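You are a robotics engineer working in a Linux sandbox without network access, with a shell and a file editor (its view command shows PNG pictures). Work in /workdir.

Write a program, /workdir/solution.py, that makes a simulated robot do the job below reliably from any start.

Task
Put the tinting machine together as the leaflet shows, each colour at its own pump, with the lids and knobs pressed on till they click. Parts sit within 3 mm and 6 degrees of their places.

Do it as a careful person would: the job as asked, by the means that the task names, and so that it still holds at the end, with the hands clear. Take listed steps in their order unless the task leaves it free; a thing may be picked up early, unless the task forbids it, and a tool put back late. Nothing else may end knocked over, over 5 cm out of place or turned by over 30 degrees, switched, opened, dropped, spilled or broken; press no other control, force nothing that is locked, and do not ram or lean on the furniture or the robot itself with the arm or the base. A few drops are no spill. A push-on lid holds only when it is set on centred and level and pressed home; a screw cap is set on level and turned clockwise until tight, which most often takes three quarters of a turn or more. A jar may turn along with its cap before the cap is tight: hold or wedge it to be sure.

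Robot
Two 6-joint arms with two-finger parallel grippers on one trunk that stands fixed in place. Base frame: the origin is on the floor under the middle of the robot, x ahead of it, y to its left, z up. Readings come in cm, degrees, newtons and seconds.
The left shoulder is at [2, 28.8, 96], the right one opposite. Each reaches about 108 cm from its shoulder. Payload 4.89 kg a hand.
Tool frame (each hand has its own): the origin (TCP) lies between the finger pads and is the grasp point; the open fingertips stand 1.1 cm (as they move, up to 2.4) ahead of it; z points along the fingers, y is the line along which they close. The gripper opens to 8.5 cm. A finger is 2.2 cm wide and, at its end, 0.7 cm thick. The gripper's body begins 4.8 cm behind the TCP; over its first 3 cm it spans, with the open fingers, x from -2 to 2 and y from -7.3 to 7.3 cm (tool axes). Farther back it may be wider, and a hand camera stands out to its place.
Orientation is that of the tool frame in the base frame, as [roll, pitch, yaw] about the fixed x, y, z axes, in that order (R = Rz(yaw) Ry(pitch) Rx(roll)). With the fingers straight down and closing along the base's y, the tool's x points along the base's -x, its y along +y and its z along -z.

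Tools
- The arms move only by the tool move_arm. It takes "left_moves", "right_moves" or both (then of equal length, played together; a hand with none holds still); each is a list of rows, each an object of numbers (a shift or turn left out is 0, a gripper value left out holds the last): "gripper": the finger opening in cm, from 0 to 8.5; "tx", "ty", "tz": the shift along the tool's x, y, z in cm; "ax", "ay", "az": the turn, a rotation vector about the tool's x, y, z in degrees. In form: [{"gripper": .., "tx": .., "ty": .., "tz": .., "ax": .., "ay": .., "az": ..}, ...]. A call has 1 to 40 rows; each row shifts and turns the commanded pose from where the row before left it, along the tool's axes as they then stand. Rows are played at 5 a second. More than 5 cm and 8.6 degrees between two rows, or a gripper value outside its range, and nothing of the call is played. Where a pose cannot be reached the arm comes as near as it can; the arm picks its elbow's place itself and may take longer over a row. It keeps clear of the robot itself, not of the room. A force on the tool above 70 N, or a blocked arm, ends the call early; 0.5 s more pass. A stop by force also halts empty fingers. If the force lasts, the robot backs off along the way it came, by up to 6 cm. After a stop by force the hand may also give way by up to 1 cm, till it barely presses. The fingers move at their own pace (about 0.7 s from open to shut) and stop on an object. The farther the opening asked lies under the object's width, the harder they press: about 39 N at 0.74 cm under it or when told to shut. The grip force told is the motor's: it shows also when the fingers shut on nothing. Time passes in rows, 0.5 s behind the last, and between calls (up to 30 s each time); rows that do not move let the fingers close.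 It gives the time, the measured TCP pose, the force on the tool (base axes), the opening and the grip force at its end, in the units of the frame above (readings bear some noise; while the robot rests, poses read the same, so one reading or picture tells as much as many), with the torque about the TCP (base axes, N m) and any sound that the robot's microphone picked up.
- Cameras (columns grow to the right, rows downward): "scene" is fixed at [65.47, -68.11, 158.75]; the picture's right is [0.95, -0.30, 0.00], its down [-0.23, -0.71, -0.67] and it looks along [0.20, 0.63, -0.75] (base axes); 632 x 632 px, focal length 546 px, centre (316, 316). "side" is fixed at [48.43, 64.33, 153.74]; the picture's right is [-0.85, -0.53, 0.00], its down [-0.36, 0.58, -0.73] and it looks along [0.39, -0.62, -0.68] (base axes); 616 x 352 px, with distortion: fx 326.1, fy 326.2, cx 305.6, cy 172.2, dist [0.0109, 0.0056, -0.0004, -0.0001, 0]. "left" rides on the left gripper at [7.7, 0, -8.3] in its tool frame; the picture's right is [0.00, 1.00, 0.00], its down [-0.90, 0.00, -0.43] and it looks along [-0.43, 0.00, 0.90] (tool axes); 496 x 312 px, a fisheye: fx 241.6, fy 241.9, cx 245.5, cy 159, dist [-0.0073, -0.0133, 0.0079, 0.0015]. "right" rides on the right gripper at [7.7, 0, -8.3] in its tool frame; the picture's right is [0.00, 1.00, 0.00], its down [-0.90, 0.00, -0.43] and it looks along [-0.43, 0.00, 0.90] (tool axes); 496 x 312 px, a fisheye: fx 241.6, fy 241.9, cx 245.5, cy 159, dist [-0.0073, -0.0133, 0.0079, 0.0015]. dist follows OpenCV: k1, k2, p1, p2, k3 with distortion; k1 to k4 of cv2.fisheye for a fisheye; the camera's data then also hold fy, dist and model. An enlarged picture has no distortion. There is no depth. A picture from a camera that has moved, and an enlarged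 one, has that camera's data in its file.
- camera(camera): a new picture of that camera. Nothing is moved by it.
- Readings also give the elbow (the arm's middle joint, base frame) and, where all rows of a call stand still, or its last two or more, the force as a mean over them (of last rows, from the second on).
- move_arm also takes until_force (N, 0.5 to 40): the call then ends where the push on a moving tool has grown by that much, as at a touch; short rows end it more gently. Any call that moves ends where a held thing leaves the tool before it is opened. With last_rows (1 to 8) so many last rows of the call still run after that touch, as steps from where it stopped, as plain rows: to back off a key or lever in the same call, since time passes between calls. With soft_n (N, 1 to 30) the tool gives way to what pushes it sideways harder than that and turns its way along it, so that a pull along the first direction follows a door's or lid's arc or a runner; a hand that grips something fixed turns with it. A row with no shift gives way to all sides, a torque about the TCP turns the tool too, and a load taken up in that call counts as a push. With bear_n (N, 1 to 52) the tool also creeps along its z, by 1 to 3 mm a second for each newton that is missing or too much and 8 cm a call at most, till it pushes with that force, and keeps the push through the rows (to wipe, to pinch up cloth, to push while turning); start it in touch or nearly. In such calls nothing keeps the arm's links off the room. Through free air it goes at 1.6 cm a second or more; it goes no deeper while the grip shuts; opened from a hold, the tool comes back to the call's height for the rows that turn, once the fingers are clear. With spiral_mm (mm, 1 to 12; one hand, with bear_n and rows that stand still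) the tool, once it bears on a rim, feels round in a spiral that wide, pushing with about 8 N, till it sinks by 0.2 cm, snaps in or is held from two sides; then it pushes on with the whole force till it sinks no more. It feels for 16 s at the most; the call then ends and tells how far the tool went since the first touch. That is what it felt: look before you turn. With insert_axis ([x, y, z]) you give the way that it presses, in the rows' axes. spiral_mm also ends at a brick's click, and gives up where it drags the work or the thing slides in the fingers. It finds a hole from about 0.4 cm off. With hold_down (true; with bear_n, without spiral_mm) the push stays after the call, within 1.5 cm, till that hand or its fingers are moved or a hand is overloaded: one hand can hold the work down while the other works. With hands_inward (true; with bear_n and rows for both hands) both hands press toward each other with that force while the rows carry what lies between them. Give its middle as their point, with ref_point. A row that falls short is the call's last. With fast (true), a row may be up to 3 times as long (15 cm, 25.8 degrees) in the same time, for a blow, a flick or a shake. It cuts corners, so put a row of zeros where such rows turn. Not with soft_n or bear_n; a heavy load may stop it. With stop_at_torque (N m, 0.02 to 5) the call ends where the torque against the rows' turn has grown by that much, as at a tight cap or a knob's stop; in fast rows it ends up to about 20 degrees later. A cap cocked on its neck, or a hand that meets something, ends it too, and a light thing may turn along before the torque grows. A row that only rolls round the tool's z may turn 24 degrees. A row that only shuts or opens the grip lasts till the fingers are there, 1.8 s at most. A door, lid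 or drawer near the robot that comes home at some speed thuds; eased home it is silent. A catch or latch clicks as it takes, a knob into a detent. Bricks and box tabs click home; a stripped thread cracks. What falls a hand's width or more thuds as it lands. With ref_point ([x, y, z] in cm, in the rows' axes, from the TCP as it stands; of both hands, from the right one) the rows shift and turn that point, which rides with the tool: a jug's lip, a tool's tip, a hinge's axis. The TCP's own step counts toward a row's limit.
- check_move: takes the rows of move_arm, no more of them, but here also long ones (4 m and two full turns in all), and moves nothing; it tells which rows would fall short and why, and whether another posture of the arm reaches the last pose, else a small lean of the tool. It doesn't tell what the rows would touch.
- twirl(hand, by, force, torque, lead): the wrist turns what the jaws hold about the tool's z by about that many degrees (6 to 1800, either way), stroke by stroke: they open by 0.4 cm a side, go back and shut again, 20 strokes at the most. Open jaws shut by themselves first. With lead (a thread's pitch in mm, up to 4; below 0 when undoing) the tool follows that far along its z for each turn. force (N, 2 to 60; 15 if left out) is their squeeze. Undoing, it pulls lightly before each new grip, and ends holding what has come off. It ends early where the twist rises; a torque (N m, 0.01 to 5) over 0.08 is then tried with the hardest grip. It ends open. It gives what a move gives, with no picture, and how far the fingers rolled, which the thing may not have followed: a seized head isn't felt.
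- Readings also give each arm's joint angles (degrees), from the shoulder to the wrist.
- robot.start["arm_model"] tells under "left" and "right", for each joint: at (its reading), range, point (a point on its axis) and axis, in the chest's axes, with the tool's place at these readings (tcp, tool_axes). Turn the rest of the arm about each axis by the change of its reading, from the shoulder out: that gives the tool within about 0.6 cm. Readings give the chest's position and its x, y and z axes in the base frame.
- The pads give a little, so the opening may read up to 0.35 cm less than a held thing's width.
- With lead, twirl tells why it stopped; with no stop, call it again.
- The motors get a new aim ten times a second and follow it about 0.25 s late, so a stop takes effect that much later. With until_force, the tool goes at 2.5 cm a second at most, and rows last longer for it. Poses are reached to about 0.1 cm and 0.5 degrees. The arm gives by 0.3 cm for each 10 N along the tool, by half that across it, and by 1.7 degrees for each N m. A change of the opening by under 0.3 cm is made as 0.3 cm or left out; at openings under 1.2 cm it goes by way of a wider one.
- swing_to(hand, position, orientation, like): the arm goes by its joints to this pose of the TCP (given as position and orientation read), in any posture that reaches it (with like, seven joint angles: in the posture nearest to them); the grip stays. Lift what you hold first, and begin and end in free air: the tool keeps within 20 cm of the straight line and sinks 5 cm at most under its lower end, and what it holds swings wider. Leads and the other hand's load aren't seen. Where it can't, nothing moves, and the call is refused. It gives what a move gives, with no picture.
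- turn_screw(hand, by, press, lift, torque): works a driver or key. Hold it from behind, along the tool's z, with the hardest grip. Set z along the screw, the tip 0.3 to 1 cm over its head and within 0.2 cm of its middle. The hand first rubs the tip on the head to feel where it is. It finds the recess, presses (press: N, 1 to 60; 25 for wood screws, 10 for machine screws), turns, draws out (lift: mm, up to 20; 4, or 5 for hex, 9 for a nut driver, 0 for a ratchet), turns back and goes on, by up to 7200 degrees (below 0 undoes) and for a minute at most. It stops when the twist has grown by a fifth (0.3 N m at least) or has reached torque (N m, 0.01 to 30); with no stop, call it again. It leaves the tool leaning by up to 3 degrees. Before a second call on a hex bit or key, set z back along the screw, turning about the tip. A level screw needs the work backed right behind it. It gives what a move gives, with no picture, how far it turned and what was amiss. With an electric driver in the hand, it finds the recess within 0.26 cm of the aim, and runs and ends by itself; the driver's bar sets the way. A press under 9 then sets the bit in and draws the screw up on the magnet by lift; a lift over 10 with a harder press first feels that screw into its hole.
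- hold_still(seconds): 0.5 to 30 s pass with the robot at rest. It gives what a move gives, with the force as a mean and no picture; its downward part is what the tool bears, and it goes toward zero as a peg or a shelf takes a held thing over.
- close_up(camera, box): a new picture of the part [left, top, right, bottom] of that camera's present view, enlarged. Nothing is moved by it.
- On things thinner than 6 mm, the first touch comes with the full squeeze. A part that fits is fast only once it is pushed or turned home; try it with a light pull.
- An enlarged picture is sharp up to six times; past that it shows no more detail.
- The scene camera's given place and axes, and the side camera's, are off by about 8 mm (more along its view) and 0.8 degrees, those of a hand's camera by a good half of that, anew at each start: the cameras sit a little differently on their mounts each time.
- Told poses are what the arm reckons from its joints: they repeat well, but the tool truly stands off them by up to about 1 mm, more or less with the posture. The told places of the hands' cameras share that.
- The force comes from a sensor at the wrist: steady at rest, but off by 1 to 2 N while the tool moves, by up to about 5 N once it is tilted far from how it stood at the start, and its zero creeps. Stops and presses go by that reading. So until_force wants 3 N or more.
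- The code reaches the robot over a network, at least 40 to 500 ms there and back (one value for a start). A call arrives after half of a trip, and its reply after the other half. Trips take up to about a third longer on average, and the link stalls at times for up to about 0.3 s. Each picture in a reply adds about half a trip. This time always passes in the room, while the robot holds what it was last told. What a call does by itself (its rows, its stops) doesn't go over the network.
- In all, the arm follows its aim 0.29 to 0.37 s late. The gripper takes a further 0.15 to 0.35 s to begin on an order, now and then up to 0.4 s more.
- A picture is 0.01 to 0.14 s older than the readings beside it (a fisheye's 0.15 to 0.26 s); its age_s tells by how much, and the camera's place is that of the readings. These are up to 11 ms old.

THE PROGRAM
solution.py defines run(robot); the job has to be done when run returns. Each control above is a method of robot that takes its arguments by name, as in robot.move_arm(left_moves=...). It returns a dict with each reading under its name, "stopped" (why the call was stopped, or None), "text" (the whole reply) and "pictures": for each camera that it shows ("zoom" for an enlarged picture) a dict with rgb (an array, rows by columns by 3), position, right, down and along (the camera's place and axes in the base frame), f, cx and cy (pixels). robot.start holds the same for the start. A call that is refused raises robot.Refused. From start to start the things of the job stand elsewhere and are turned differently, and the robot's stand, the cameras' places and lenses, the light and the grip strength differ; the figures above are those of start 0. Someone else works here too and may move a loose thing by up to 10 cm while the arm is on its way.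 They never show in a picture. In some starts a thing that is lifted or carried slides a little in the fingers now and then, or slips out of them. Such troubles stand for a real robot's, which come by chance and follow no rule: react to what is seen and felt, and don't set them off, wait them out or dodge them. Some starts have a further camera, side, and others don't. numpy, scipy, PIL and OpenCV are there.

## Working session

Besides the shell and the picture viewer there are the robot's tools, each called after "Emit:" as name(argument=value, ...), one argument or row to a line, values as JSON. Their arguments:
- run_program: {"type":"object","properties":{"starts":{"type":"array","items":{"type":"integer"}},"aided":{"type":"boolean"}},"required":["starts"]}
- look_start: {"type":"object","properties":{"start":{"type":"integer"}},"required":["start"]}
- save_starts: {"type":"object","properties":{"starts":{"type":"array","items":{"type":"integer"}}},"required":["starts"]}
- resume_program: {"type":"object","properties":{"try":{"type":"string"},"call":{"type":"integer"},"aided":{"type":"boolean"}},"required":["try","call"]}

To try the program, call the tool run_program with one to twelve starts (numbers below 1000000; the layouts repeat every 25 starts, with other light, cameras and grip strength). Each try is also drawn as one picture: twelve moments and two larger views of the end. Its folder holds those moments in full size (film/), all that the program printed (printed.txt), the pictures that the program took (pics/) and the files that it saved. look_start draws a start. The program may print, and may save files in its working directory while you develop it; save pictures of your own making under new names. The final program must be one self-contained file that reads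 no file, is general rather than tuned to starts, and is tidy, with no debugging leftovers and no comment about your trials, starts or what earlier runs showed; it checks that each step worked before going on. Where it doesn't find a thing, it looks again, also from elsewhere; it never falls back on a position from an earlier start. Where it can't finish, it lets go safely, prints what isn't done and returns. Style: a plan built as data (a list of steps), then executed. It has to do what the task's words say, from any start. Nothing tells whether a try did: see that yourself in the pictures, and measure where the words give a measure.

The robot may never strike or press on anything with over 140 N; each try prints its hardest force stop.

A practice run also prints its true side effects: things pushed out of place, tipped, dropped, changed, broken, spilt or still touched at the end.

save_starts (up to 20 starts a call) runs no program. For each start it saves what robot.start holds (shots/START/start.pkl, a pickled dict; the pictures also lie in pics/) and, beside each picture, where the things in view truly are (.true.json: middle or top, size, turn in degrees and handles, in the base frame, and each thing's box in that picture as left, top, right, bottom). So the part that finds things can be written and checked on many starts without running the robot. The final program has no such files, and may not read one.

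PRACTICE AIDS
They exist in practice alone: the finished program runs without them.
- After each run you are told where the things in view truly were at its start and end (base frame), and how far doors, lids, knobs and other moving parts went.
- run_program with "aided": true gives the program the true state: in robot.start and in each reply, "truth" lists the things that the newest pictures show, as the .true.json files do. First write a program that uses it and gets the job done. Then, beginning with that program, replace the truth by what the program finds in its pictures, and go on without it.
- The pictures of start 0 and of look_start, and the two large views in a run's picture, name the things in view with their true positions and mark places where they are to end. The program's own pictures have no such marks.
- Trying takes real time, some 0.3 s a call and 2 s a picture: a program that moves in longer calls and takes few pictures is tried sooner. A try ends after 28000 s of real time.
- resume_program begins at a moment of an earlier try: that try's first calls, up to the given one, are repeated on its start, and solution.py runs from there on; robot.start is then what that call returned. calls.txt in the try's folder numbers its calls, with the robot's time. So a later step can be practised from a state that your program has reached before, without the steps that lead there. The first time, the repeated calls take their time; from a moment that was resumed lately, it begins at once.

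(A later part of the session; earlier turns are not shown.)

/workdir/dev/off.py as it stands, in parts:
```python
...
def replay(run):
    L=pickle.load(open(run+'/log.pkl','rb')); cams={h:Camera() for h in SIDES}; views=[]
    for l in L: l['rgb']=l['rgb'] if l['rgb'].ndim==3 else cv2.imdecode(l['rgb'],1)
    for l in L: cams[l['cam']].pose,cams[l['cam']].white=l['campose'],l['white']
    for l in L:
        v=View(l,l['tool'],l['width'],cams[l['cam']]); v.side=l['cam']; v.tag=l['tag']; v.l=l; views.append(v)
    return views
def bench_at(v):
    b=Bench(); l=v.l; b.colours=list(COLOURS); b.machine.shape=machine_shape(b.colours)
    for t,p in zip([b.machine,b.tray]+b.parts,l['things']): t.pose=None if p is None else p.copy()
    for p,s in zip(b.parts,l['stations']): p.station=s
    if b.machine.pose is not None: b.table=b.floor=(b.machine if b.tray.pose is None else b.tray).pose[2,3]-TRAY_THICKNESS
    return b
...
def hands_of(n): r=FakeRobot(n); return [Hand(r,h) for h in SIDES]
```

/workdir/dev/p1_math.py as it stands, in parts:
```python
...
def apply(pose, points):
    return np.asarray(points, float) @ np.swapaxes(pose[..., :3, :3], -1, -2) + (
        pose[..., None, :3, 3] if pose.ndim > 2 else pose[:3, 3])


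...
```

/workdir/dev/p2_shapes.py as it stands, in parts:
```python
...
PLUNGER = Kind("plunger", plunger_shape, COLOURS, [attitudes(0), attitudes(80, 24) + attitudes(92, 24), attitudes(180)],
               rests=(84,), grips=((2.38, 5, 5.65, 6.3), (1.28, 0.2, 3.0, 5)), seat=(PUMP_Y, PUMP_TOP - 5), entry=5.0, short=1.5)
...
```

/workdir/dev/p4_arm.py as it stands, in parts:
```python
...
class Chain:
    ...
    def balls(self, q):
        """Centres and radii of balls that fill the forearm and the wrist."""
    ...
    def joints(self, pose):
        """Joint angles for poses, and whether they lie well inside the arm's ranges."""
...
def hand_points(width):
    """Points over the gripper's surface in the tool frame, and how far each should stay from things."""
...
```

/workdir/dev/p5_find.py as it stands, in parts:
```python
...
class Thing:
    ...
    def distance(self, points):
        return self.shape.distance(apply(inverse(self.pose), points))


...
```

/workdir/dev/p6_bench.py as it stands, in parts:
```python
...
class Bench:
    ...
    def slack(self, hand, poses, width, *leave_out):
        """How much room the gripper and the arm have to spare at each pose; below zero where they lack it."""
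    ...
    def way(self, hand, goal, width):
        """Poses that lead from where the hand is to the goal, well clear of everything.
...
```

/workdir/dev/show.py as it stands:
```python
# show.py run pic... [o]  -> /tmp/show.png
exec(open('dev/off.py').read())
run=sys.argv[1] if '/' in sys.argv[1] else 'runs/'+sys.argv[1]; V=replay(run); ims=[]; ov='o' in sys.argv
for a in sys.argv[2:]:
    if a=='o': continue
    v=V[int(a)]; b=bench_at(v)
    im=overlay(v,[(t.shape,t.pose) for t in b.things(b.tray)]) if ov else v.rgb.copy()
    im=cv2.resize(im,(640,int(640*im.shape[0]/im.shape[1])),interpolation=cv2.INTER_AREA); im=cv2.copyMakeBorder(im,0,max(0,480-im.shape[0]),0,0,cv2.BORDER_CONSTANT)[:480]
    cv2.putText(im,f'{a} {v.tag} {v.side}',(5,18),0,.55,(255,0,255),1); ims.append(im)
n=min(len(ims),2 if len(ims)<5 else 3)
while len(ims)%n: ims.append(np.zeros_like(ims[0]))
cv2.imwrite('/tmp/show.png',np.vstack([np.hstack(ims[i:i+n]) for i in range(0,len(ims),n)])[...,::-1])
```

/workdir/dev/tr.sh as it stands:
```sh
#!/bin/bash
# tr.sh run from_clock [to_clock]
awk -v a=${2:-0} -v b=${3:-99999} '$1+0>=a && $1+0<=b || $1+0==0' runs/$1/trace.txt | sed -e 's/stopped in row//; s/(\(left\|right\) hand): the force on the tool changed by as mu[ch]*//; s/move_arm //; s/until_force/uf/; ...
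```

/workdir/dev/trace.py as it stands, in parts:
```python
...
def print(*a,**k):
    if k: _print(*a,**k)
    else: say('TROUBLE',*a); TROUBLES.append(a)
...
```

Emit:
run_program(
  starts=[125,127,126,104,103,105,109,114,124],
  aided=true,
)

```text
start 125: the program ran to its end; ended at 989 s after 457 calls; force stops 0; side effects: none; picture: runs/016_start125/film.png
truly, at the start (base frame, cm): tinting machine middle [81.6, -3.0, 85.0], turned -90.0 degrees; red canister middle [86.6, 21.0, 84.7], turned -73.0 degrees; stirring paddle middle [97.9, -17.8, 82.1], turned -90.0 degrees; red plunger middle [90.7, -41.1, 84.2], turned -120.0 degrees; yellow canister middle [87.1, 33.2, 84.7], turned -90.0 degrees; stirring paddle middle [94.8, -12.0, 81.9], turned 163.0 degrees; yellow plunger middle [82.9, -42.2, 84.2], turned -156.0 degrees; blue canister middle [92.8, 12.1, 84.8], turned -85.0 degrees; stirring paddle middle [97.9, -33.7, 82.9], turned -92.0 degrees; blue plunger middle [71.5, -14.8, 84.2], turned -161.0 degrees; canister lid middle [76.5, 38.6, 81.3], turned -144.0 degrees; grey stirrer knob middle [70.7, -22.6, 81.8], turned -84.0 degrees; canister lid middle [73.2, 25.6, 81.6], turned -162.0 degrees; grey stirrer knob middle [76.3, -30.3, 81.8], turned -25.0 degrees; canister lid middle [76.8, 15.8, 81.6], turned -90.0 degrees; grey stirrer knob middle [72.4, -35.4, 81.8], turned 45.0 degrees
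truly, at the end (base frame, cm): tinting machine middle [81.6, -3.0, 85.0], turned -90.0 degrees; red canister middle [84.9, 6.0, 87.3], turned -95.0 degrees; stirring paddle middle [84.9, -3.0, 88.7], turned -117.0 degrees; red plunger middle [78.5, 6.0, 87.4], turned -82.0 degrees; yellow canister middle [84.9, -3.0, 87.3], turned -121.0 degrees; stirring paddle middle [84.9, -12.0, 88.7], turned -26.0 degrees; yellow plunger middle [78.5, -3.0, 87.4], turned -128.0 degrees; blue canister middle [84.9, -12.0, 87.3], turned -141.0 degrees; stirring paddle middle [84.9, 6.1, 88.7], turned -116.0 degrees; blue plunger middle [78.5, -12.0, 87.4], turned -163.0 degrees; canister lid middle [84.9, -3.0, 91.1], turned 92.0 degrees; grey stirrer knob middle [84.9, -3.0, 93.5], turned -56.0 degrees; canister lid middle [84.9, 6.0, 91.1], turned 175.0 degrees; grey stirrer knob middle [84.9, -12.0, 93.5], turned -17.0 degrees; canister lid middle [84.9, -12.0, 91.1], turned -132.0 degrees; grey stirrer knob middle [84.9, 6.1, 93.5], turned 82.0 degrees
done 15 troubles 0 pics 96 real 1403s cpu 110s mem 330

start 127: the program ran to its end; ended at 861 s after 432 calls; force stops 0; side effects: none; picture: runs/016_start127/film.png
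truly, at the start (base frame, cm): tinting machine middle [78.5, -7.8, 85.0], turned 92.0 degrees; red canister middle [81.9, 18.7, 84.7], turned 66.0 degrees; stirring paddle middle [74.9, -27.7, 85.7], turned -26.0 degrees; red plunger middle [64.0, -21.3, 84.2], turned 23.0 degrees; yellow canister middle [83.7, 28.9, 84.6], turned 119.0 degrees; stirring paddle middle [78.4, -36.0, 85.7], turned -45.0 degrees; yellow plunger middle [83.9, -45.7, 83.3], turned 62.0 degrees; blue canister middle [77.1, 11.4, 84.7], turned -90.0 degrees; stirring paddle middle [88.5, -21.7, 82.1], turned 161.0 degrees; blue plunger middle [63.9, -11.7, 84.2], turned 172.0 degrees; canister lid middle [69.2, 31.7, 81.6], turned 157.0 degrees; grey stirrer knob middle [66.5, -32.6, 81.8], turned -35.0 degrees; canister lid middle [64.4, 20.3, 81.6], turned 86.0 degrees; grey stirrer knob middle [66.0, -39.5, 81.8], turned -171.0 degrees; canister lid middle [64.6, 9.8, 81.6], turned -157.0 degrees; grey stirrer knob middle [70.6, -49.6, 81.2], turned 69.0 degrees
truly, at the end (base frame, cm): tinting machine middle [78.5, -7.8, 85.0], turned 92.0 degrees; red canister middle [75.7, -16.9, 87.3], turned 34.0 degrees; stirring paddle middle [75.7, -16.8, 88.7], turned -17.0 degrees; red plunger middle [82.1, -16.6, 87.4], turned 21.0 degrees; yellow canister middle [75.3, -7.9, 87.3], turned 88.0 degrees; stirring paddle middle [75.4, -7.9, 88.7], turned -15.0 degrees; yellow plunger middle [81.7, -7.6, 87.4], turned 70.0 degrees; blue canister middle [75.0, 1.1, 87.3], turned -121.0 degrees; stirring paddle middle [75.1, 1.1, 88.7], turned 64.0 degrees; blue plunger middle [81.4, 1.3, 87.4], turned 171.0 degrees; canister lid middle [75.0, 1.1, 91.3], turned 136.0 degrees; grey stirrer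 knob middle [75.4, -7.9, 93.5], turned -16.0 degrees; canister lid middle [75.3, -7.9, 91.1], turned 66.0 degrees; grey stirrer knob middle [75.7, -16.8, 93.5], turned -152.0 degrees; canister lid middle [75.7, -16.9, 91.1], turned -178.0 degrees; grey stirrer knob middle [75.1, 1.1, 93.5], turned 144.0 degrees
done 15 troubles 0 pics 89 real 1237s cpu 86s mem 341

start 126: the program ran to its end; ended at 953 s after 434 calls; force stops 0; side effects: none; picture: runs/016_start126/film.png
truly, at the start (base frame, cm): tinting machine middle [66.6, 2.0, 85.0], turned -90.0 degrees; red canister middle [70.5, 30.2, 84.7], turned -74.0 degrees; stirring paddle middle [79.9, -14.0, 85.5], turned -157.0 degrees; red plunger middle [77.1, -6.2, 84.2], turned 47.0 degrees; yellow canister middle [71.3, 44.2, 84.3], turned 127.0 degrees; stirring paddle middle [74.9, -25.5, 85.7], turned 14.0 degrees; yellow plunger middle [56.8, -41.4, 81.0], turned 20.0 degrees; blue canister middle [79.5, 28.6, 84.8], turned -97.0 degrees; stirring paddle middle [72.0, -34.2, 85.7], turned 73.0 degrees; blue plunger middle [78.9, -32.5, 83.3], turned 71.0 degrees; canister lid middle [59.6, 42.9, 81.4], turned -127.0 degrees; grey stirrer knob middle [61.3, -19.9, 81.8], turned -179.0 degrees; canister lid middle [61.8, 29.6, 81.6], turned -90.0 degrees; grey stirrer knob middle [56.3, -24.9, 81.8], turned 139.0 degrees; canister lid middle [61.9, 22.4, 81.6], turned -179.0 degrees; grey stirrer knob middle [62.8, -32.2, 81.8], turned 140.0 degrees
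truly, at the end (base frame, cm): tinting machine middle [66.6, 2.0, 85.0], turned -90.0 degrees; red canister middle [69.9, 11.0, 87.3], turned -108.0 degrees; stirring paddle middle [70.2, -15.0, 83.8], turned -113.0 degrees; red plunger middle [63.4, 11.0, 87.4], turned 64.0 degrees; yellow canister middle [69.9, 2.0, 87.3], turned 32.0 degrees; stirring paddle middle [69.9, 2.1, 88.7], turned 41.0 degrees; yellow plunger middle [63.5, 2.0, 87.4], turned -168.0 degrees; blue canister middle [66.5, -14.7, 84.1], turned -110.0 degrees; stirring paddle middle [69.9, 11.1, 88.7], turned 120.0 degrees; blue plunger middle [63.4, -7.0, 87.4], turned 88.0 degrees; canister lid middle [69.9, 11.0, 91.1], turned 157.0 degrees; grey stirrer knob middle [74.9, -15.2, 83.4], turned -97.0 degrees; canister lid middle [69.9, 2.0, 91.1], turned -63.0 degrees; grey stirrer knob middle [69.9, 11.1, 93.5], turned 166.0 degrees; canister lid middle [70.3, -14.9, 83.9], turned -96.0 degrees; grey stirrer knob middle [69.9, 2.1, 93.5], turned 166.0 degrees
done 15 troubles 0 pics 97 real 1290s cpu 79s mem 331

start 104: the program ran to its end; ended at 1109 s after 576 calls; force stops 0; side effects: none; picture: runs/016_start104/film.png
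truly, at the start (base frame, cm): tinting machine middle [66.5, -7.8, 85.0], turned -89.0 degrees; red canister middle [76.6, 22.0, 84.7], turned 100.0 degrees; stirring paddle middle [77.0, -28.9, 85.7], turned 26.0 degrees; red plunger middle [55.7, -12.3, 84.2], turned 118.0 degrees; yellow canister middle [76.9, 29.8, 84.7], turned 6.0 degrees; stirring paddle middle [66.2, -30.3, 85.7], turned 27.0 degrees; yellow plunger middle [57.5, -49.5, 83.3], turned -150.0 degrees; blue canister middle [72.9, 11.1, 84.7], turned -15.0 degrees; stirring paddle middle [77.7, -43.5, 85.7], turned -8.0 degrees; blue plunger middle [81.0, -8.3, 81.3], turned -97.0 degrees; canister lid middle [62.2, 33.4, 81.4], turned 168.0 degrees; grey stirrer knob middle [60.0, -31.3, 81.8], turned 1.0 degrees; canister lid middle [63.8, 19.8, 81.6], turned 167.0 degrees; grey stirrer knob middle [60.5, -39.0, 81.8], turned 67.0 degrees; canister lid middle [61.3, 10.9, 81.6], turned -89.0 degrees; grey stirrer knob middle [64.8, -49.6, 80.9], turned 64.0 degrees
truly, at the end (base frame, cm): tinting machine middle [66.5, -7.8, 85.0], turned -89.0 degrees; red canister middle [69.6, 1.3, 87.3], turned 71.0 degrees; stirring paddle middle [69.9, -16.8, 88.7], turned 38.0 degrees; red plunger middle [55.7, -12.3, 84.2], turned 118.0 degrees; yellow canister middle [69.7, -7.7, 87.3], turned -73.0 degrees; stirring paddle middle [69.6, 1.4, 88.7], turned 48.0 degrees; yellow plunger middle [57.5, -49.5, 83.3], turned -150.0 degrees; blue canister middle [69.9, -16.7, 87.3], turned -93.0 degrees; stirring paddle middle [69.8, -7.7, 88.7], turned 24.0 degrees; blue plunger middle [81.0, -8.3, 81.3], turned -97.0 degrees; canister lid middle [69.6, 1.3, 91.1], turned 75.0 degrees; grey stirrer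 knob middle [69.8, -7.7, 93.5], turned 22.0 degrees; canister lid middle [69.7, -7.7, 91.1], turned 149.0 degrees; grey stirrer knob middle [69.6, 1.4, 93.5], turned 99.0 degrees; canister lid middle [69.9, -16.7, 91.1], turned -138.0 degrees; grey stirrer knob middle [69.9, -16.8, 93.5], turned 166.0 degrees
done 12 troubles 8 pics 174 real 1541s cpu 123s mem 330

start 103: the program ran to its end; ended at 984 s after 439 calls; force stops 0; side effects: none; picture: runs/016_start103/film.png
truly, at the start (base frame, cm): tinting machine middle [66.6, 12.0, 85.0], turned -90.0 degrees; red canister middle [69.7, 34.9, 84.7], turned -27.0 degrees; stirring paddle middle [80.1, 14.5, 85.5], turned 177.0 degrees; red plunger middle [66.4, -16.0, 84.2], turned -90.0 degrees; yellow canister middle [72.1, 48.2, 84.7], turned -90.0 degrees; stirring paddle middle [73.4, -16.0, 85.7], turned -45.0 degrees; yellow plunger middle [69.9, -30.9, 81.4], turned -173.0 degrees; blue canister middle [79.2, 24.1, 84.8], turned -167.0 degrees; stirring paddle middle [78.4, -26.1, 85.8], turned 169.0 degrees; blue plunger middle [59.1, -10.8, 84.2], turned -153.0 degrees; canister lid middle [63.8, 52.9, 81.4], turned 9.0 degrees; grey stirrer knob middle [57.2, -5.1, 81.8], turned -87.0 degrees; canister lid middle [59.7, 44.4, 81.6], turned 78.0 degrees; grey stirrer knob middle [62.0, -17.2, 81.8], turned -117.0 degrees; canister lid middle [57.2, 31.4, 81.6], turned 22.0 degrees; grey stirrer knob middle [56.8, -19.7, 81.8], turned -46.0 degrees
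truly, at the end (base frame, cm): tinting machine middle [66.6, 12.0, 85.0], turned -90.0 degrees; red canister middle [69.9, 21.0, 87.3], turned -45.0 degrees; stirring paddle middle [69.9, 3.0, 88.7], turned 162.0 degrees; red plunger middle [63.4, 20.9, 87.4], turned -58.0 degrees; yellow canister middle [69.9, 12.0, 87.3], turned -148.0 degrees; stirring paddle middle [69.9, 21.0, 88.7], turned -13.0 degrees; yellow plunger middle [63.4, 12.0, 87.4], turned -86.0 degrees; blue canister middle [69.9, 3.0, 87.3], turned 161.0 degrees; stirring paddle middle [69.9, 12.0, 88.7], turned -157.0 degrees; blue plunger middle [63.4, 3.0, 87.4], turned -140.0 degrees; canister lid middle [69.9, 3.0, 91.1], turned -69.0 degrees; grey stirrer knob middle [69.9, 3.0, 93.5], turned -135.0 degrees; canister lid middle [69.9, 12.0, 91.1], turned 40.0 degrees; grey stirrer knob middle [69.9, 12.0, 93.5], turned -67.0 degrees; canister lid middle [69.9, 21.0, 91.1], turned 25.0 degrees; grey stirrer knob middle [69.9, 21.0, 93.5], turned -15.0 degrees
done 15 troubles 0 pics 89 real 1348s cpu 79s mem 325

start 105: the program ran to its end; ended at 948 s after 452 calls; force stops 0; side effects: none; picture: runs/016_start105/film.png
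truly, at the start (base frame, cm): tinting machine middle [71.6, 2.0, 85.0], turned -90.0 degrees; red canister middle [77.1, 29.8, 84.7], turned -90.0 degrees; stirring paddle middle [92.0, 1.5, 82.7], turned -79.0 degrees; red plunger middle [72.8, -41.6, 81.0], turned 32.0 degrees; yellow canister middle [77.6, 43.5, 84.4], turned -29.0 degrees; stirring paddle middle [85.1, -9.6, 85.5], turned -99.0 degrees; yellow plunger middle [78.1, -33.2, 84.2], turned -14.0 degrees; blue canister middle [77.1, 21.4, 84.7], turned -90.0 degrees; stirring paddle middle [76.8, -24.5, 85.7], turned -60.0 degrees; blue plunger middle [81.7, 8.6, 84.2], turned -18.0 degrees; canister lid middle [62.0, 38.7, 81.6], turned -54.0 degrees; grey stirrer knob middle [69.4, -16.2, 81.8], turned 3.0 degrees; canister lid middle [66.8, 29.6, 81.6], turned -90.0 degrees; grey stirrer knob middle [70.5, -21.5, 81.8], turned 65.0 degrees; canister lid middle [66.8, 20.8, 81.6], turned -90.0 degrees; grey stirrer knob middle [64.9, -30.7, 81.8], turned -73.0 degrees
truly, at the end (base frame, cm): tinting machine middle [71.6, 2.0, 85.0], turned -90.0 degrees; red canister middle [74.9, 11.1, 87.3], turned -90.0 degrees; stirring paddle middle [74.8, -6.9, 88.7], turned -146.0 degrees; red plunger middle [68.4, 11.0, 87.4], turned -169.0 degrees; yellow canister middle [74.9, 2.0, 87.3], turned -132.0 degrees; stirring paddle middle [74.9, 2.0, 88.7], turned -89.0 degrees; yellow plunger middle [68.4, 2.0, 87.4], turned 16.0 degrees; blue canister middle [74.9, -7.0, 87.3], turned -120.0 degrees; stirring paddle middle [74.9, 11.1, 88.7], turned -30.0 degrees; blue plunger middle [68.4, -7.0, 87.4], turned -49.0 degrees; canister lid middle [74.9, 11.1, 91.1], turned -74.0 degrees; grey stirrer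 knob middle [74.8, -6.9, 93.5], turned 92.0 degrees; canister lid middle [74.9, 2.0, 91.1], turned -111.0 degrees; grey stirrer knob middle [74.9, 2.0, 93.5], turned 33.0 degrees; canister lid middle [74.9, -7.0, 91.1], turned -61.0 degrees; grey stirrer knob middle [74.9, 11.1, 93.5], turned -45.0 degrees
done 15 troubles 0 pics 100 real 1355s cpu 103s mem 333

start 109: the program ran to its end; ended at 930 s after 414 calls; force stops 0; side effects: none; picture: runs/016_start109/film.png
truly, at the start (base frame, cm): tinting machine middle [80.2, 6.7, 85.0], turned -90.0 degrees; red canister middle [86.7, 33.8, 84.7], turned -6.0 degrees; stirring paddle middle [98.0, -8.0, 82.1], turned -113.0 degrees; red plunger middle [93.0, -14.6, 81.7], turned 89.0 degrees; yellow canister middle [89.2, 48.1, 84.4], turned 94.0 degrees; stirring paddle middle [85.0, -12.9, 85.7], turned -99.0 degrees; yellow plunger middle [90.1, -22.0, 84.2], turned -33.0 degrees; blue canister middle [88.2, 25.8, 84.7], turned 145.0 degrees; stirring paddle middle [88.2, -30.1, 85.7], turned 99.0 degrees; blue plunger middle [71.9, -13.6, 84.2], turned 82.0 degrees; canister lid middle [72.5, 43.1, 81.6], turned 76.0 degrees; grey stirrer knob middle [76.1, -10.0, 81.8], turned -91.0 degrees; canister lid middle [74.2, 34.6, 81.6], turned 3.0 degrees; grey stirrer knob middle [74.3, -29.0, 81.8], turned 160.0 degrees; canister lid middle [75.5, 25.6, 81.6], turned -90.0 degrees; grey stirrer knob middle [69.8, -32.3, 81.8], turned 171.0 degrees
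truly, at the end (base frame, cm): tinting machine middle [80.2, 6.7, 85.0], turned -90.0 degrees; red canister middle [83.5, 15.7, 87.3], turned 35.0 degrees; stirring paddle middle [83.4, -2.4, 88.7], turned -122.0 degrees; red plunger middle [77.0, 15.7, 87.4], turned -141.0 degrees; yellow canister middle [83.5, 6.7, 87.3], turned -25.0 degrees; stirring paddle middle [83.5, 6.7, 88.7], turned -77.0 degrees; yellow plunger middle [77.0, 6.7, 87.4], turned -11.0 degrees; blue canister middle [83.4, -2.3, 87.3], turned 128.0 degrees; stirring paddle middle [83.6, 15.7, 88.7], turned 132.0 degrees; blue plunger middle [77.0, -2.3, 87.4], turned 84.0 degrees; canister lid middle [83.5, 15.7, 91.1], turned 58.0 degrees; grey stirrer knob middle [83.4, -2.4, 93.5], turned 22.0 degrees; canister lid middle [83.5, 6.7, 91.1], turned -26.0 degrees; grey stirrer knob middle [83.5, 6.7, 93.5], turned -167.0 degrees; canister lid middle [83.4, -2.3, 91.1], turned -67.0 degrees; grey stirrer knob middle [83.6, 15.7, 93.5], turned 173.0 degrees
done 15 troubles 0 pics 82 real 1267s cpu 92s mem 331

start 114: the program ran to its end; ended at 862 s after 434 calls; force stops 0; side effects: none; picture: runs/016_start114/film.png
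truly, at the start (base frame, cm): tinting machine middle [81.6, -8.0, 85.0], turned -90.0 degrees; red canister middle [81.4, 23.1, 84.7], turned 0.0 degrees; stirring paddle middle [72.8, -56.2, 81.6], turned 22.0 degrees; red plunger middle [105.2, -19.0, 81.5], turned 107.0 degrees; yellow canister middle [87.5, 30.9, 84.7], turned -144.0 degrees; stirring paddle middle [88.4, -36.0, 85.7], turned -45.0 degrees; yellow plunger middle [94.3, -33.0, 83.3], turned -178.0 degrees; blue canister middle [94.4, 18.0, 84.8], turned 63.0 degrees; stirring paddle middle [83.6, -56.6, 81.6], turned -22.0 degrees; blue plunger middle [91.7, -2.7, 84.2], turned 131.0 degrees; canister lid middle [72.0, 31.0, 81.5], turned 120.0 degrees; grey stirrer knob middle [71.0, -19.6, 81.8], turned 145.0 degrees; canister lid middle [72.7, 21.3, 81.6], turned -54.0 degrees; grey stirrer knob middle [74.9, -27.9, 81.8], turned 73.0 degrees; canister lid middle [76.8, 10.8, 81.6], turned -90.0 degrees; grey stirrer knob middle [79.1, -41.4, 81.8], turned 170.0 degrees
truly, at the end (base frame, cm): tinting machine middle [81.6, -8.0, 85.0], turned -90.0 degrees; red canister middle [84.9, 1.0, 87.3], turned -18.0 degrees; stirring paddle middle [84.8, -8.0, 88.7], turned 56.0 degrees; red plunger middle [78.4, 1.0, 87.4], turned -68.0 degrees; yellow canister middle [84.8, -8.0, 87.3], turned 157.0 degrees; stirring paddle middle [84.9, 1.0, 88.7], turned -23.0 degrees; yellow plunger middle [78.5, -8.0, 87.4], turned -167.0 degrees; blue canister middle [84.8, -17.0, 87.3], turned 25.0 degrees; stirring paddle middle [84.8, -17.1, 88.7], turned 126.0 degrees; blue plunger middle [78.4, -17.0, 87.4], turned 142.0 degrees; canister lid middle [84.9, 1.0, 91.3], turned 141.0 degrees; grey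 stirrer knob middle [84.9, 1.0, 93.5], turned 176.0 degrees; canister lid middle [84.8, -8.0, 91.3], turned -72.0 degrees; grey stirrer knob middle [84.8, -8.0, 93.5], turned 94.0 degrees; canister lid middle [84.8, -17.1, 91.3], turned -139.0 degrees; grey stirrer knob middle [84.8, -17.1, 93.5], turned -158.0 degrees
done 15 troubles 0 pics 95 real 1246s cpu 93s mem 330

start 124: the program ran to its end; ended at 512 s after 247 calls; force stops 0; side effects: none; picture: runs/016_start124/film.png
truly, at the start (base frame, cm): tinting machine middle [83.3, -1.8, 84.9], turned -11.0 degrees; red canister middle [86.8, 33.1, 84.7], turned 129.0 degrees; stirring paddle middle [93.1, -19.4, 82.3], turned -142.0 degrees; red plunger middle [73.4, -13.6, 84.2], turned -103.0 degrees; yellow canister middle [87.8, 44.0, 84.4], turned -31.0 degrees; stirring paddle middle [83.4, -26.0, 85.7], turned -45.0 degrees; yellow plunger middle [72.0, -37.4, 84.2], turned 127.0 degrees; blue canister middle [83.7, 19.1, 84.7], turned -51.0 degrees; stirring paddle middle [80.5, -37.6, 85.7], turned 145.0 degrees; blue plunger middle [76.4, -18.0, 84.2], turned -90.0 degrees; canister lid middle [71.8, 38.4, 81.6], turned -90.0 degrees; grey stirrer knob middle [67.7, -14.1, 81.8], turned -41.0 degrees; canister lid middle [71.8, 29.6, 81.6], turned -90.0 degrees; grey stirrer knob middle [66.8, -25.4, 81.8], turned 179.0 degrees; canister lid middle [68.0, 21.5, 81.6], turned 174.0 degrees; grey stirrer knob middle [66.4, -34.4, 81.8], turned -12.0 degrees
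truly, at the end (base frame, cm): tinting machine middle [83.3, -1.7, 84.9], turned -11.0 degrees; red canister middle [75.1, 3.0, 87.3], turned 73.0 degrees; stirring paddle middle [93.1, -19.4, 82.3], turned -142.0 degrees; red plunger middle [73.4, -13.6, 84.2], turned -103.0 degrees; yellow canister middle [84.0, 1.4, 87.2], turned 179.0 degrees; stirring paddle middle [84.0, 1.4, 88.7], turned -20.0 degrees; yellow plunger middle [72.0, -37.4, 84.2], turned 127.0 degrees; blue canister middle [92.8, -0.3, 87.1], turned -86.0 degrees; stirring paddle middle [75.2, 3.0, 88.7], turned -178.0 degrees; blue plunger middle [76.4, -18.0, 84.2], turned -90.0 degrees; canister lid middle [71.8, 38.4, 81.6], turned -90.0 degrees; grey stirrer knob middle [67.7, -14.1, 81.8], turned -41.0 degrees; canister lid middle [71.8, 29.6, 81.6], turned -90.0 degrees; grey stirrer knob middle [66.8, -25.4, 81.8], turned 179.0 degrees; canister lid middle [68.0, 21.5, 81.6], turned 174.0 degrees; grey stirrer knob middle [66.4, -34.4, 81.8], turned -12.0 degrees
done 5 troubles 7 pics 70 real 716s cpu 74s mem 331
```

```bash
cd /workdir; echo 126; dev/tr.sh 016_start126 690 | grep -v "seat moved\|width"; echo 114; grep -n "snap\|pick lid\|pick knob\|left the tool" runs/016_start114/trace.txt | sed 's/  */ /g' | cut -c1-150; echo 124; grep -A3 -m1 "locate paddle" runs/016_start124/trace.txt | cut -c1-150;  dev/tr.sh 016_start124 380 | head -20
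```

```text
126
 698.3 hold e0.69 p1.00 ev24 foot moved [-0.02 0.01 0.08] swung 1.0 err [-0.05 0.02 0.08] tilt 1.1/0 pic 76
 712.2 {'uf': 6} STOP 6 F [-0.9, 0.7, 2.6] at [69.89, 1.99, 95.7]
 712.2 short 0.21 {'search': False} F [-0.9 0.7 2.6] lateral [0.01 0.01]
 725.9 {'uf': 4} STOP 10 F [-0.7, 0.5, 2.3] at [70.37, 2.22, 97.17]
 729.4 {'uf': 36} STOP None heard snap F [-2.2, -1.8, 25.7] at [70.47, 2.29, 96.97]
 733.9 pressed
 733.9 mounted e0.55 p1.00 ev22 off [0.04 0.03 0.2 ] tilt 1.0 err [-0.08 -0.13 0.03] tilt 0.1/0 pic 77
 733.9 pick knob [61.3 -19.9 81.9] t0 right cost 0.8 w2.6 th-0 lean0 station 9.0
 738.3 hover e0.64 p1.00 ev26 moved [-0.04 -0.03 0. ] err [-0.01 -0.05 0.05] tilt 0.0/0 pic 78
 753.9 hold e0.59 p1.00 ev18 foot moved [0.01 0.01 0.09] swung 0.6 err [-0.02 0.01 0.07] tilt 0.5/0 pic 79
 769.1 {'uf': 6} STOP 6 F [-1.2, 0.3, 2.9] at [69.89, -7.05, 95.64]
 769.1 short 0.18 {'search': False} F [-1.2 0.3 2.9] lateral [0.03 0.03]
 780.3 {'uf': 4} STOP 10 F [-0.9, 0.5, 1.8] at [70.41, -6.83, 97.17]
 783.8 {'uf': 36} STOP None heard snap F [-3.1, -1.2, 27.7] at [70.59, -6.72, 96.97]
 788.3 pressed
 788.3 mounted e0.56 p1.00 ev21 off [0.06 -0.05 0.15] tilt 0.5 err [-0.08 -0.01 0.03] tilt 0.1/0 pic 80
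 788.3 locate yellow plunger [56.8 -41.36 81.03]
 798.1 located [56.82 -41.36 81.02] err [0.02 0.04 0.02] tilt 84.2/84 pic 83
 798.1 locate blue plunger [78.91 -32.49 83.35]
 807.9 located [78.88 -32.55 83.34] err [-0.02 -0.05 0.04] tilt 0.0/0 pic 86
 807.9 pick blue plunger [78.9 -32.5 83.3] t0 right cost 2.3 w2.38 th-0 lean0 station 9.0
 812.4 hover e0.56 p1.00 ev33 moved [0.01 0.01 0.06] err [-0.01 -0.04 0.11] tilt 0.5/0 pic 87
 828.5 hold e0.59 p1.00 ev39 foot moved [-0.01 -0.03 -0.09] swung 0.6 err [0.03 -0.01 -0. ] tilt 0.8/1 pic 88
 842.2 {'uf': 6} STOP 8 F [-0.6, 0.0, 2.4] at [63.47, -7.01, 91.68]
 842.2 short -0.04 {'search': False} F [-0.6 0. 2.4] lateral [0.03 0.02]
 846.4 mounted e0.79 p1.00 ev30 off [-0. 0.01 0.1 ] tilt 0.5 err [0.02 -0.02 0.06] tilt 0.1/0 pic 89
 846.4 pick red plunger [77.2 -6.2 84.2] t0 right cost 2.1 w2.38 th0 lean0 station -9.0
 850.4 hover e0.61 p1.00 ev37 moved [-0.03 -0.01 0. ] err [0.03 -0.04 0.04] tilt 0.0/0 pic 90
 866.3 hold e0.68 p1.00 ev42 foot moved [0.02 0.03 -0.12] swung 0.3 err [0.04 0.03 -0.12] tilt 0.3/0 pic 91
 880.3 short -0.13 {'search': False} F [0.2 1.2 5.4] lateral [-0.01 0.01]
 885.1 mounted e0.79 p1.00 ev30 off [-0.02 -0.06 0.04] tilt 0.6 err [0.05 -0.04 0.05] tilt 0.1/0 pic 92
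 885.1 pick yellow plunger [56.8 -41.4 81. ] t84 right cost 8.8 w2.38 th40 lean44 station 0.0
 892.0 hover e0.73 p1.00 ev52 moved [0. -0.02 0.12] err [0.03 0.02 0.14] tilt 84.0/84 pic 93
 914.0 hold e0.47 p0.99 ev29 foot moved [0.07 0.05 -0.02] swung 0.3 err [-0. -0.03 0.01] tilt 0.1/0 pic 94
 921.0 {'uf': 5} STOP 9 F [-0.7, 0.1, 0.1] at [62.01, 1.26, 95.61]
 921.0 short 4.70 {'search': False} F [-0.7 0.1 0.1] lateral [-0.02 -0.01]
 925.2 hold e0.43 p0.96 ev26 foot moved [0.02 0.02 -0.01] swung 0.2 err [-0.01 -0.07 0.06] tilt 0.2/0 pic 95
 943.6 {'uf': 6} STOP 7 F [-0.4, 0.0, 1.6] at [62.04, 1.23, 90.95]
 943.6 short 0.00 {'search': True} F [-0.4 0. 1.6] lateral [0.01 0.01]
 947.8 mounted e0.57 p1.00 ev20 off [0.03 -0.03 0.01] tilt 0.9 err [-0.04 -0.04 0.06] tilt 0.1/0 pic 96
114
59: 391.8 pick lid [72. 31.1 81.5] t14 left cost 3.7 w5.88 th10 lean24 station -9.0
66: 434.2 move_arm {'until_force': 4} STOP stopped in row 10 (left hand): the force on the tool changed by as muc heard snap F [-1.6, -0.8, 0.3] at [8
69: 441.3 pick lid [76.8 10.9 81.7] t0 right cost 3.5 w5.88 th0 lean0 station 9.0
76: 490.4 move_arm {'until_force': 4} STOP stopped in row 10 (right hand): the force on the tool changed by as mu heard snap F [0.5, 0.2, 1.7] at [85.
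79: 497.7 pick lid [72.7 21.3 81.7] t0 right cost 4.0 w5.88 th10 lean10 station 0.0
85: 534.2 move_arm {} STOP None heard snap F [0.4, -0.1, 0.5] at [84.44, -8.19, 92.9]
89: 543.9 pick knob [ 71. -19.6 81.9] t0 right cost 2.0 w2.6 th10 lean10 station -9.0
97: 592.4 move_arm {'until_force': 36} STOP None heard snap F [-0.8, -0.8, 23.8] at [85.07, 1.11, 96.95]
100: 596.4 pick knob [ 74.9 -27.9 81.9] t0 right cost 1.4 w2.6 th10 lean10 station 0.0
108: 641.5 move_arm {'until_force': 36} STOP None heard snap F [-1.5, -1.2, 24.7] at [85.55, -7.69, 96.88]
111: 645.5 pick knob [ 79.1 -41.4 81.9] t0 right cost 1.0 w2.6 th-0 lean0 station 9.0
119: 692.0 move_arm {'until_force': 36} STOP None heard snap F [-0.8, -0.2, 24.8] at [85.69, -16.82, 96.88]
124
 233.3   locate paddle [ 80.52 -37.54  85.69]
 247.8    located [ 80.51 -37.57  85.7 ] err [ 0.01  0.03 -0.  ] tilt 0.0/0 pic 38
 247.8   locate paddle [ 93.05 -19.36  82.37]
 258.1    located [ 93.07 -19.36  82.25] err [-0.03  0.04 -0.05] tilt 87.7/88 pic 41
 382.5 {'uf': 6} STOP 6 F [-0.4, 1.3, 1.0] at [95.77, -23.83, 85.01]
 382.5 TROUBLE mount paddle 3 of 3: something is in the fingers' way
 387.9 locate paddle [93.09 -19.41 82.32]
 396.3 located [93.05 -19.38 82.27] err [-0.05 0.02 -0.03] tilt 87.8/88 pic 56
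 396.3 pick paddle [93. -19.4 82.3] t88 right cost 10.8 w0.76 th70 lean26 station 9.0
 402.2 hover e0.76 p1.00 ev57 moved [0.04 -0.01 0.05] err [-0.01 0.01 0.03] tilt 87.9/88 pic 57
 412.0 {'uf': 6} STOP 6 F [-0.1, 0.8, 1.2] at [95.73, -23.87, 85.02]
 412.0 TROUBLE mount paddle 3 of 3: something is in the fingers' way
 417.6 locate paddle [93.09 -19.39 82.33]
 426.1 located [93.06 -19.36 82.27] err [-0.04 0.04 -0.03] tilt 87.8/88 pic 60
 426.1 pick paddle [93.1 -19.4 82.3] t88 right cost 10.8 w0.76 th70 lean26 station 9.0
 431.8 hover e0.76 p1.00 ev56 moved [0.02 -0.06 0.06] err [-0.02 -0.02 0.03] tilt 87.9/88 pic 61
 441.6 {'uf': 6} STOP 6 F [-0.2, 0.6, 1.2] at [95.78, -23.84, 85.01]
 441.6 TROUBLE mount paddle 3 of 3: something is in the fingers' way
 447.0 locate paddle [93.08 -19.42 82.33]
 455.5 located [93.04 -19.39 82.29] err [-0.06 0.01 -0.01] tilt 87.7/88 pic 64
 455.5 pick paddle [93. -19.4 82.3] t88 right cost 10.7 w0.76 th70 lean26 station 9.0
 461.2 hover e0.76 p1.00 ev56 moved [0.03 -0.01 0.03] err [-0.03 -0. 0.03] tilt 87.8/88 pic 65
 471.3 {'uf': 6} STOP 6 F [-1.0, 1.1, 0.8] at [95.71, -23.81, 85.01]
 471.3 TROUBLE mount paddle 3 of 3: something is in the fingers' way
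```

View /workdir/runs/016_start126/film.png

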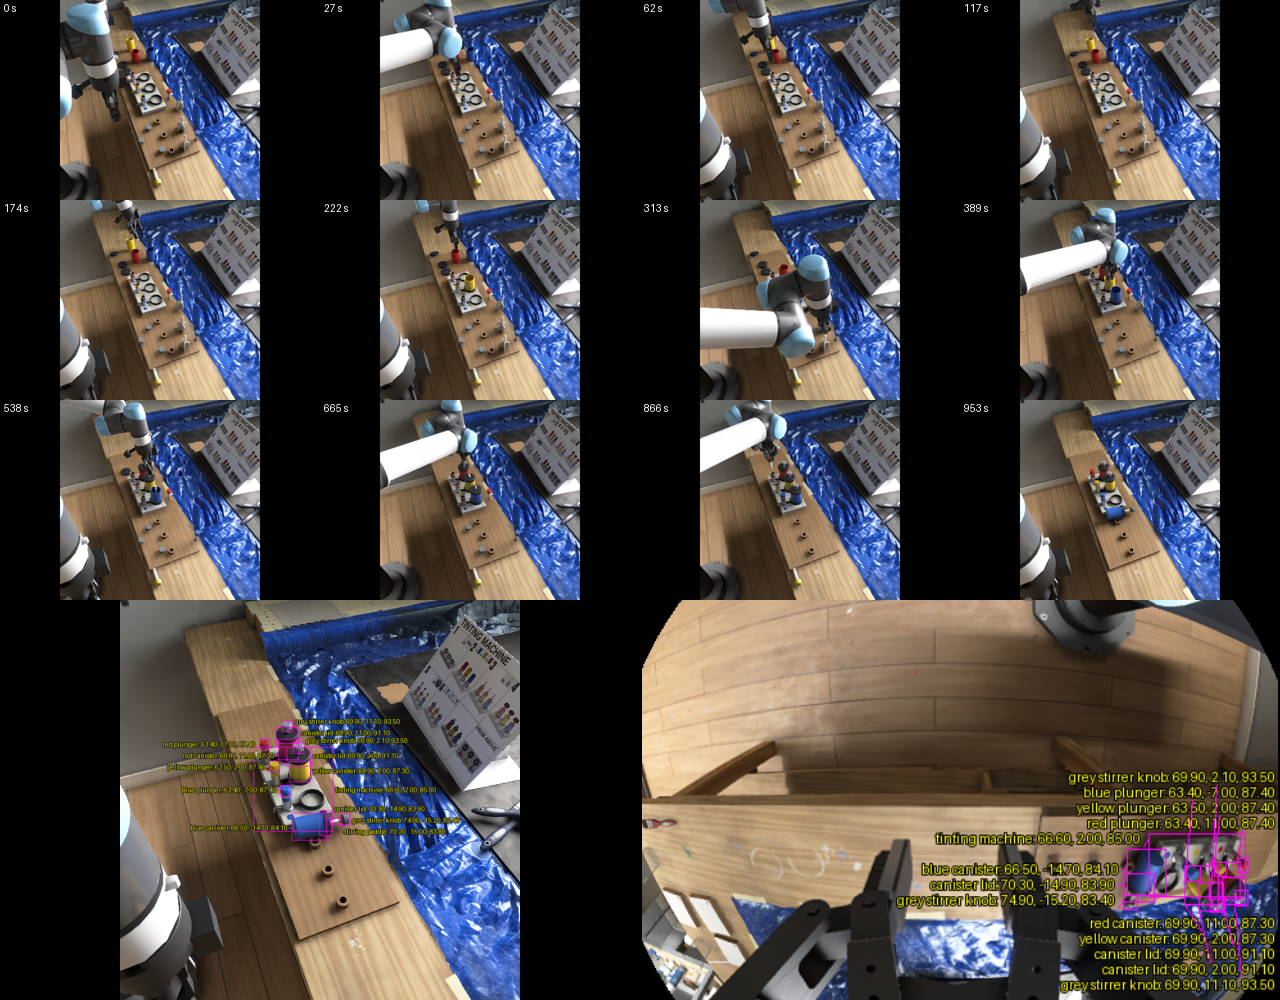

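```bash
cd /workdir; python3 - <<'EOF'
exec(open('dev/off.py').read())
V=replay('runs/016_start126')
for k in range(90,97): print(k,V[k].tag,V[k].side,V[k].tool[:3,3],[(t['name'][:9],t['centre']) for t in V[k].l['truth'] if 'blue can' in t['name']])
EOF
tail -32 runs/016_start126/calls.txt | tr '\n' ';'; python3 dev/show.py 016_start126 92 93 94 96; sed -n 60,68p runs/016_start114/trace.txt | sed 's/  */ /g' | cut -c1-190;  sed -n 80,88p runs/016_start114/trace.txt | sed 's/  */ /g'| cut -c1-190
```

```text
90 sight_part right [77.16 -6.23 94.66] [('blue cani', [69.9, -7.0, 87.3])]
91 line_up right [63.26 10.96 99.75] [('blue cani', [69.9, -7.0, 87.3])]
92 check right [63.34 10.89 97.62] [('blue cani', [69.9, -7.0, 87.3])]
93 sight_part right [ 56.35 -48.88  87.25] [('blue cani', [66.5, -14.7, 84.1])]
94 line_up right [61.88  1.26 98.81] [('blue cani', [66.5, -14.7, 84.2])]
95 line_up right [62.08  1.2  98.98] [('blue cani', [66.5, -14.7, 84.1])]
96 check right [58.63 -0.48 95.51] [('blue cani', [66.5, -14.7, 84.1])]
403 882.3 s move_arm;404 885.1 s move_arm;405 885.5 s close_up;406 892.0 s move_arm;407 892.3 s close_up;408 894.0 s move_arm;409 895.6 s move_arm;410 897.1 s move_arm;411 900.6 s move_arm;412 903.4 s move_arm;413 905.0 s move_arm;414 907.4 s move_arm;415 914.0 s move_arm;416 914.3 s close_up;417 916.4 s move_arm;418 918.4 s move_arm;419 921.0 s move_arm;420 923.7 s move_arm;421 925.2 s move_arm;422 925.5 s close_up;423 927.7 s move_arm;424 929.6 s move_arm;425 931.3 s move_arm;426 932.8 s move_arm;427 934.4 s move_arm;428 938.1 s move_arm;429 941.4 s move_arm;430 943.6 s move_arm;431 945.2 s move_arm;432 947.8 s move_arm;433 948.0 s close_up;434 952.8 s move_arm; 395.7 hover e0.61 p1.00 ev55 moved [ 0.02 -0.03 0. ] err [ 0.04 0.03 -0.04] tilt 14.3/14 pic 57
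 406.7 width 5.88 F [-2.1 -0.5 0. ]
 412.7 hold e0.41 p0.65 ev29 foot moved [ 0.04 -0.03 -0.01] swung 1.6 err [ 0.14 0.03 -0.01] tilt 1.6/1 pic 58
 412.7 seat moved [0.09 0.03 0.02] Me 0.51
 424.1 move_arm {'until_force': 6} STOP stopped in row 7 (left hand): the force on the tool changed by as much heard None F [-1.7, -0.7, 1.1] at [84.61, 1.24, 92.83]
 424.1 short 0.10 {'search': False} F [-1.7 -0.7 1.1] lateral [ 0.05 -0.02]
 434.2 move_arm {'until_force': 4} STOP stopped in row 10 (left hand): the force on the tool changed by as muc heard snap F [-1.6, -0.8, 0.3] at [85.08, 0.99, 94.39]
 441.3 pressed
 441.3 mounted e0.49 p0.71 ev38 off [0.06 0.04 0.13] tilt 0.9 err [ 0.05 0.03 -0.14] tilt 0.1/0 pic 59
 502.4 hover e0.63 p1.00 ev58 moved [ 0.04 0. -0.06] err [0.02 0.03 0.03] tilt 0.3/0 pic 63
 511.1 width 5.88 F [ 0.9 -0.5 2.2]
 516.9 hold e0.52 p0.87 ev40 foot moved [ 0.05 0.08 -0.01] swung 1.0 err [ 0.1 -0.01 -0.02] tilt 1.0/1 pic 64
 516.9 seat moved [-0.05 -0.01 0.07] Me 0.61
 532.3 short 0.00 {'search': False} F [ 1.4 -0.2 5.8] lateral [-0.01 -0.01]
 534.2 move_arm {} STOP None heard snap F [0.4, -0.1, 0.5] at [84.44, -8.19, 92.9]
 536.5 mounted e0.66 p1.00 ev55 off [-0.04 -0.02 0.14] tilt 0.5 err [ 0.09 -0. -0.14] tilt 0.1/0 pic 65
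 536.5 locate knob [ 70.95 -19.53 81.85]
 543.9 located [ 71.04 -19.56 81.86] err [0.04 0.04 0.06] tilt 0.0/0 pic 68
```

```bash
cd /workdir; cat > dev/t29.py <<'EOF'
exec(open('dev/off.py').read())
V=replay('runs/016_start126'); v=V[92]; b=bench_at(v); H=hands_of(101); h=H[1]; h.pose=v.tool; h.width=v.l['width']
g=V[93].tool; P=b.way(h,g,4); print(h.width,h.pose)
pts=hand_points(4.0)[0]; stack=[p for p in b.parts if p.station==9 and p.kind is not PLUNGER]
for p in P:
    q,ok=h.chain.joints(p); d=np.min([t.distance(apply(p,pts)) for t in stack],0); c,r=h.chain.balls(q)
    print(p[:3,3],q.round(),ok,b.slack(h,p[None],4),round(d.min(),1),pts[d.argmin()],np.min([t.distance(c)-r for t in stack]).round(1))
EOF
python3 dev/t29.py; grep -n "snap" runs/016_start127/trace.txt | sed 's/  */ /g' | cut -c1-170; grep "^2[5-9][0-9] 53[0-9]" runs/016_start114/calls.txt
```

```text
70: 462.1 move_arm {'until_force': 36} STOP None heard snap F [-2.3, 1.6, 23.5] at [75.93, -8.32, 94.07]
79: 511.1 move_arm {'until_force': 4} STOP stopped in row 9 (left hand): the force on the tool changed by as much heard snap F [-0.2, 0.7, 1.1] at [75.59, 0.73, 94.23]
91: 571.4 move_arm {'until_force': 36} STOP None heard snap F [-4.4, -0.4, 24.8] at [76.44, -16.76, 93.99]
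104: 627.6 move_arm {'until_force': 36} STOP None heard snap F [-3.6, -0.1, 24.5] at [76.48, -16.78, 96.82]
115: 676.5 move_arm {'until_force': 36} STOP None heard snap F [-3.2, -0.3, 23.1] at [76.08, -7.64, 96.83]
126: 726.9 move_arm {'until_force': 36} STOP None heard snap F [-3.6, 0.1, 22.0] at [75.71, 1.39, 96.83]
262 530.2 s move_arm
263 532.3 s move_arm
264 534.2 s move_arm
265 536.5 s move_arm
266 536.6 s close_up
267 539.3 s move_arm
268 539.4 s close_upTraceback (most recent call last):
  File "/workdir/dev/t29.py", line 3, in <module>
    g=V[93].tool; P=b.way(h,g,4); print(h.width,h.pose)
                    ~~~~~^^^^^^^
  File "p6_bench", line 202, in way
Trouble: no clear way for the hand
```

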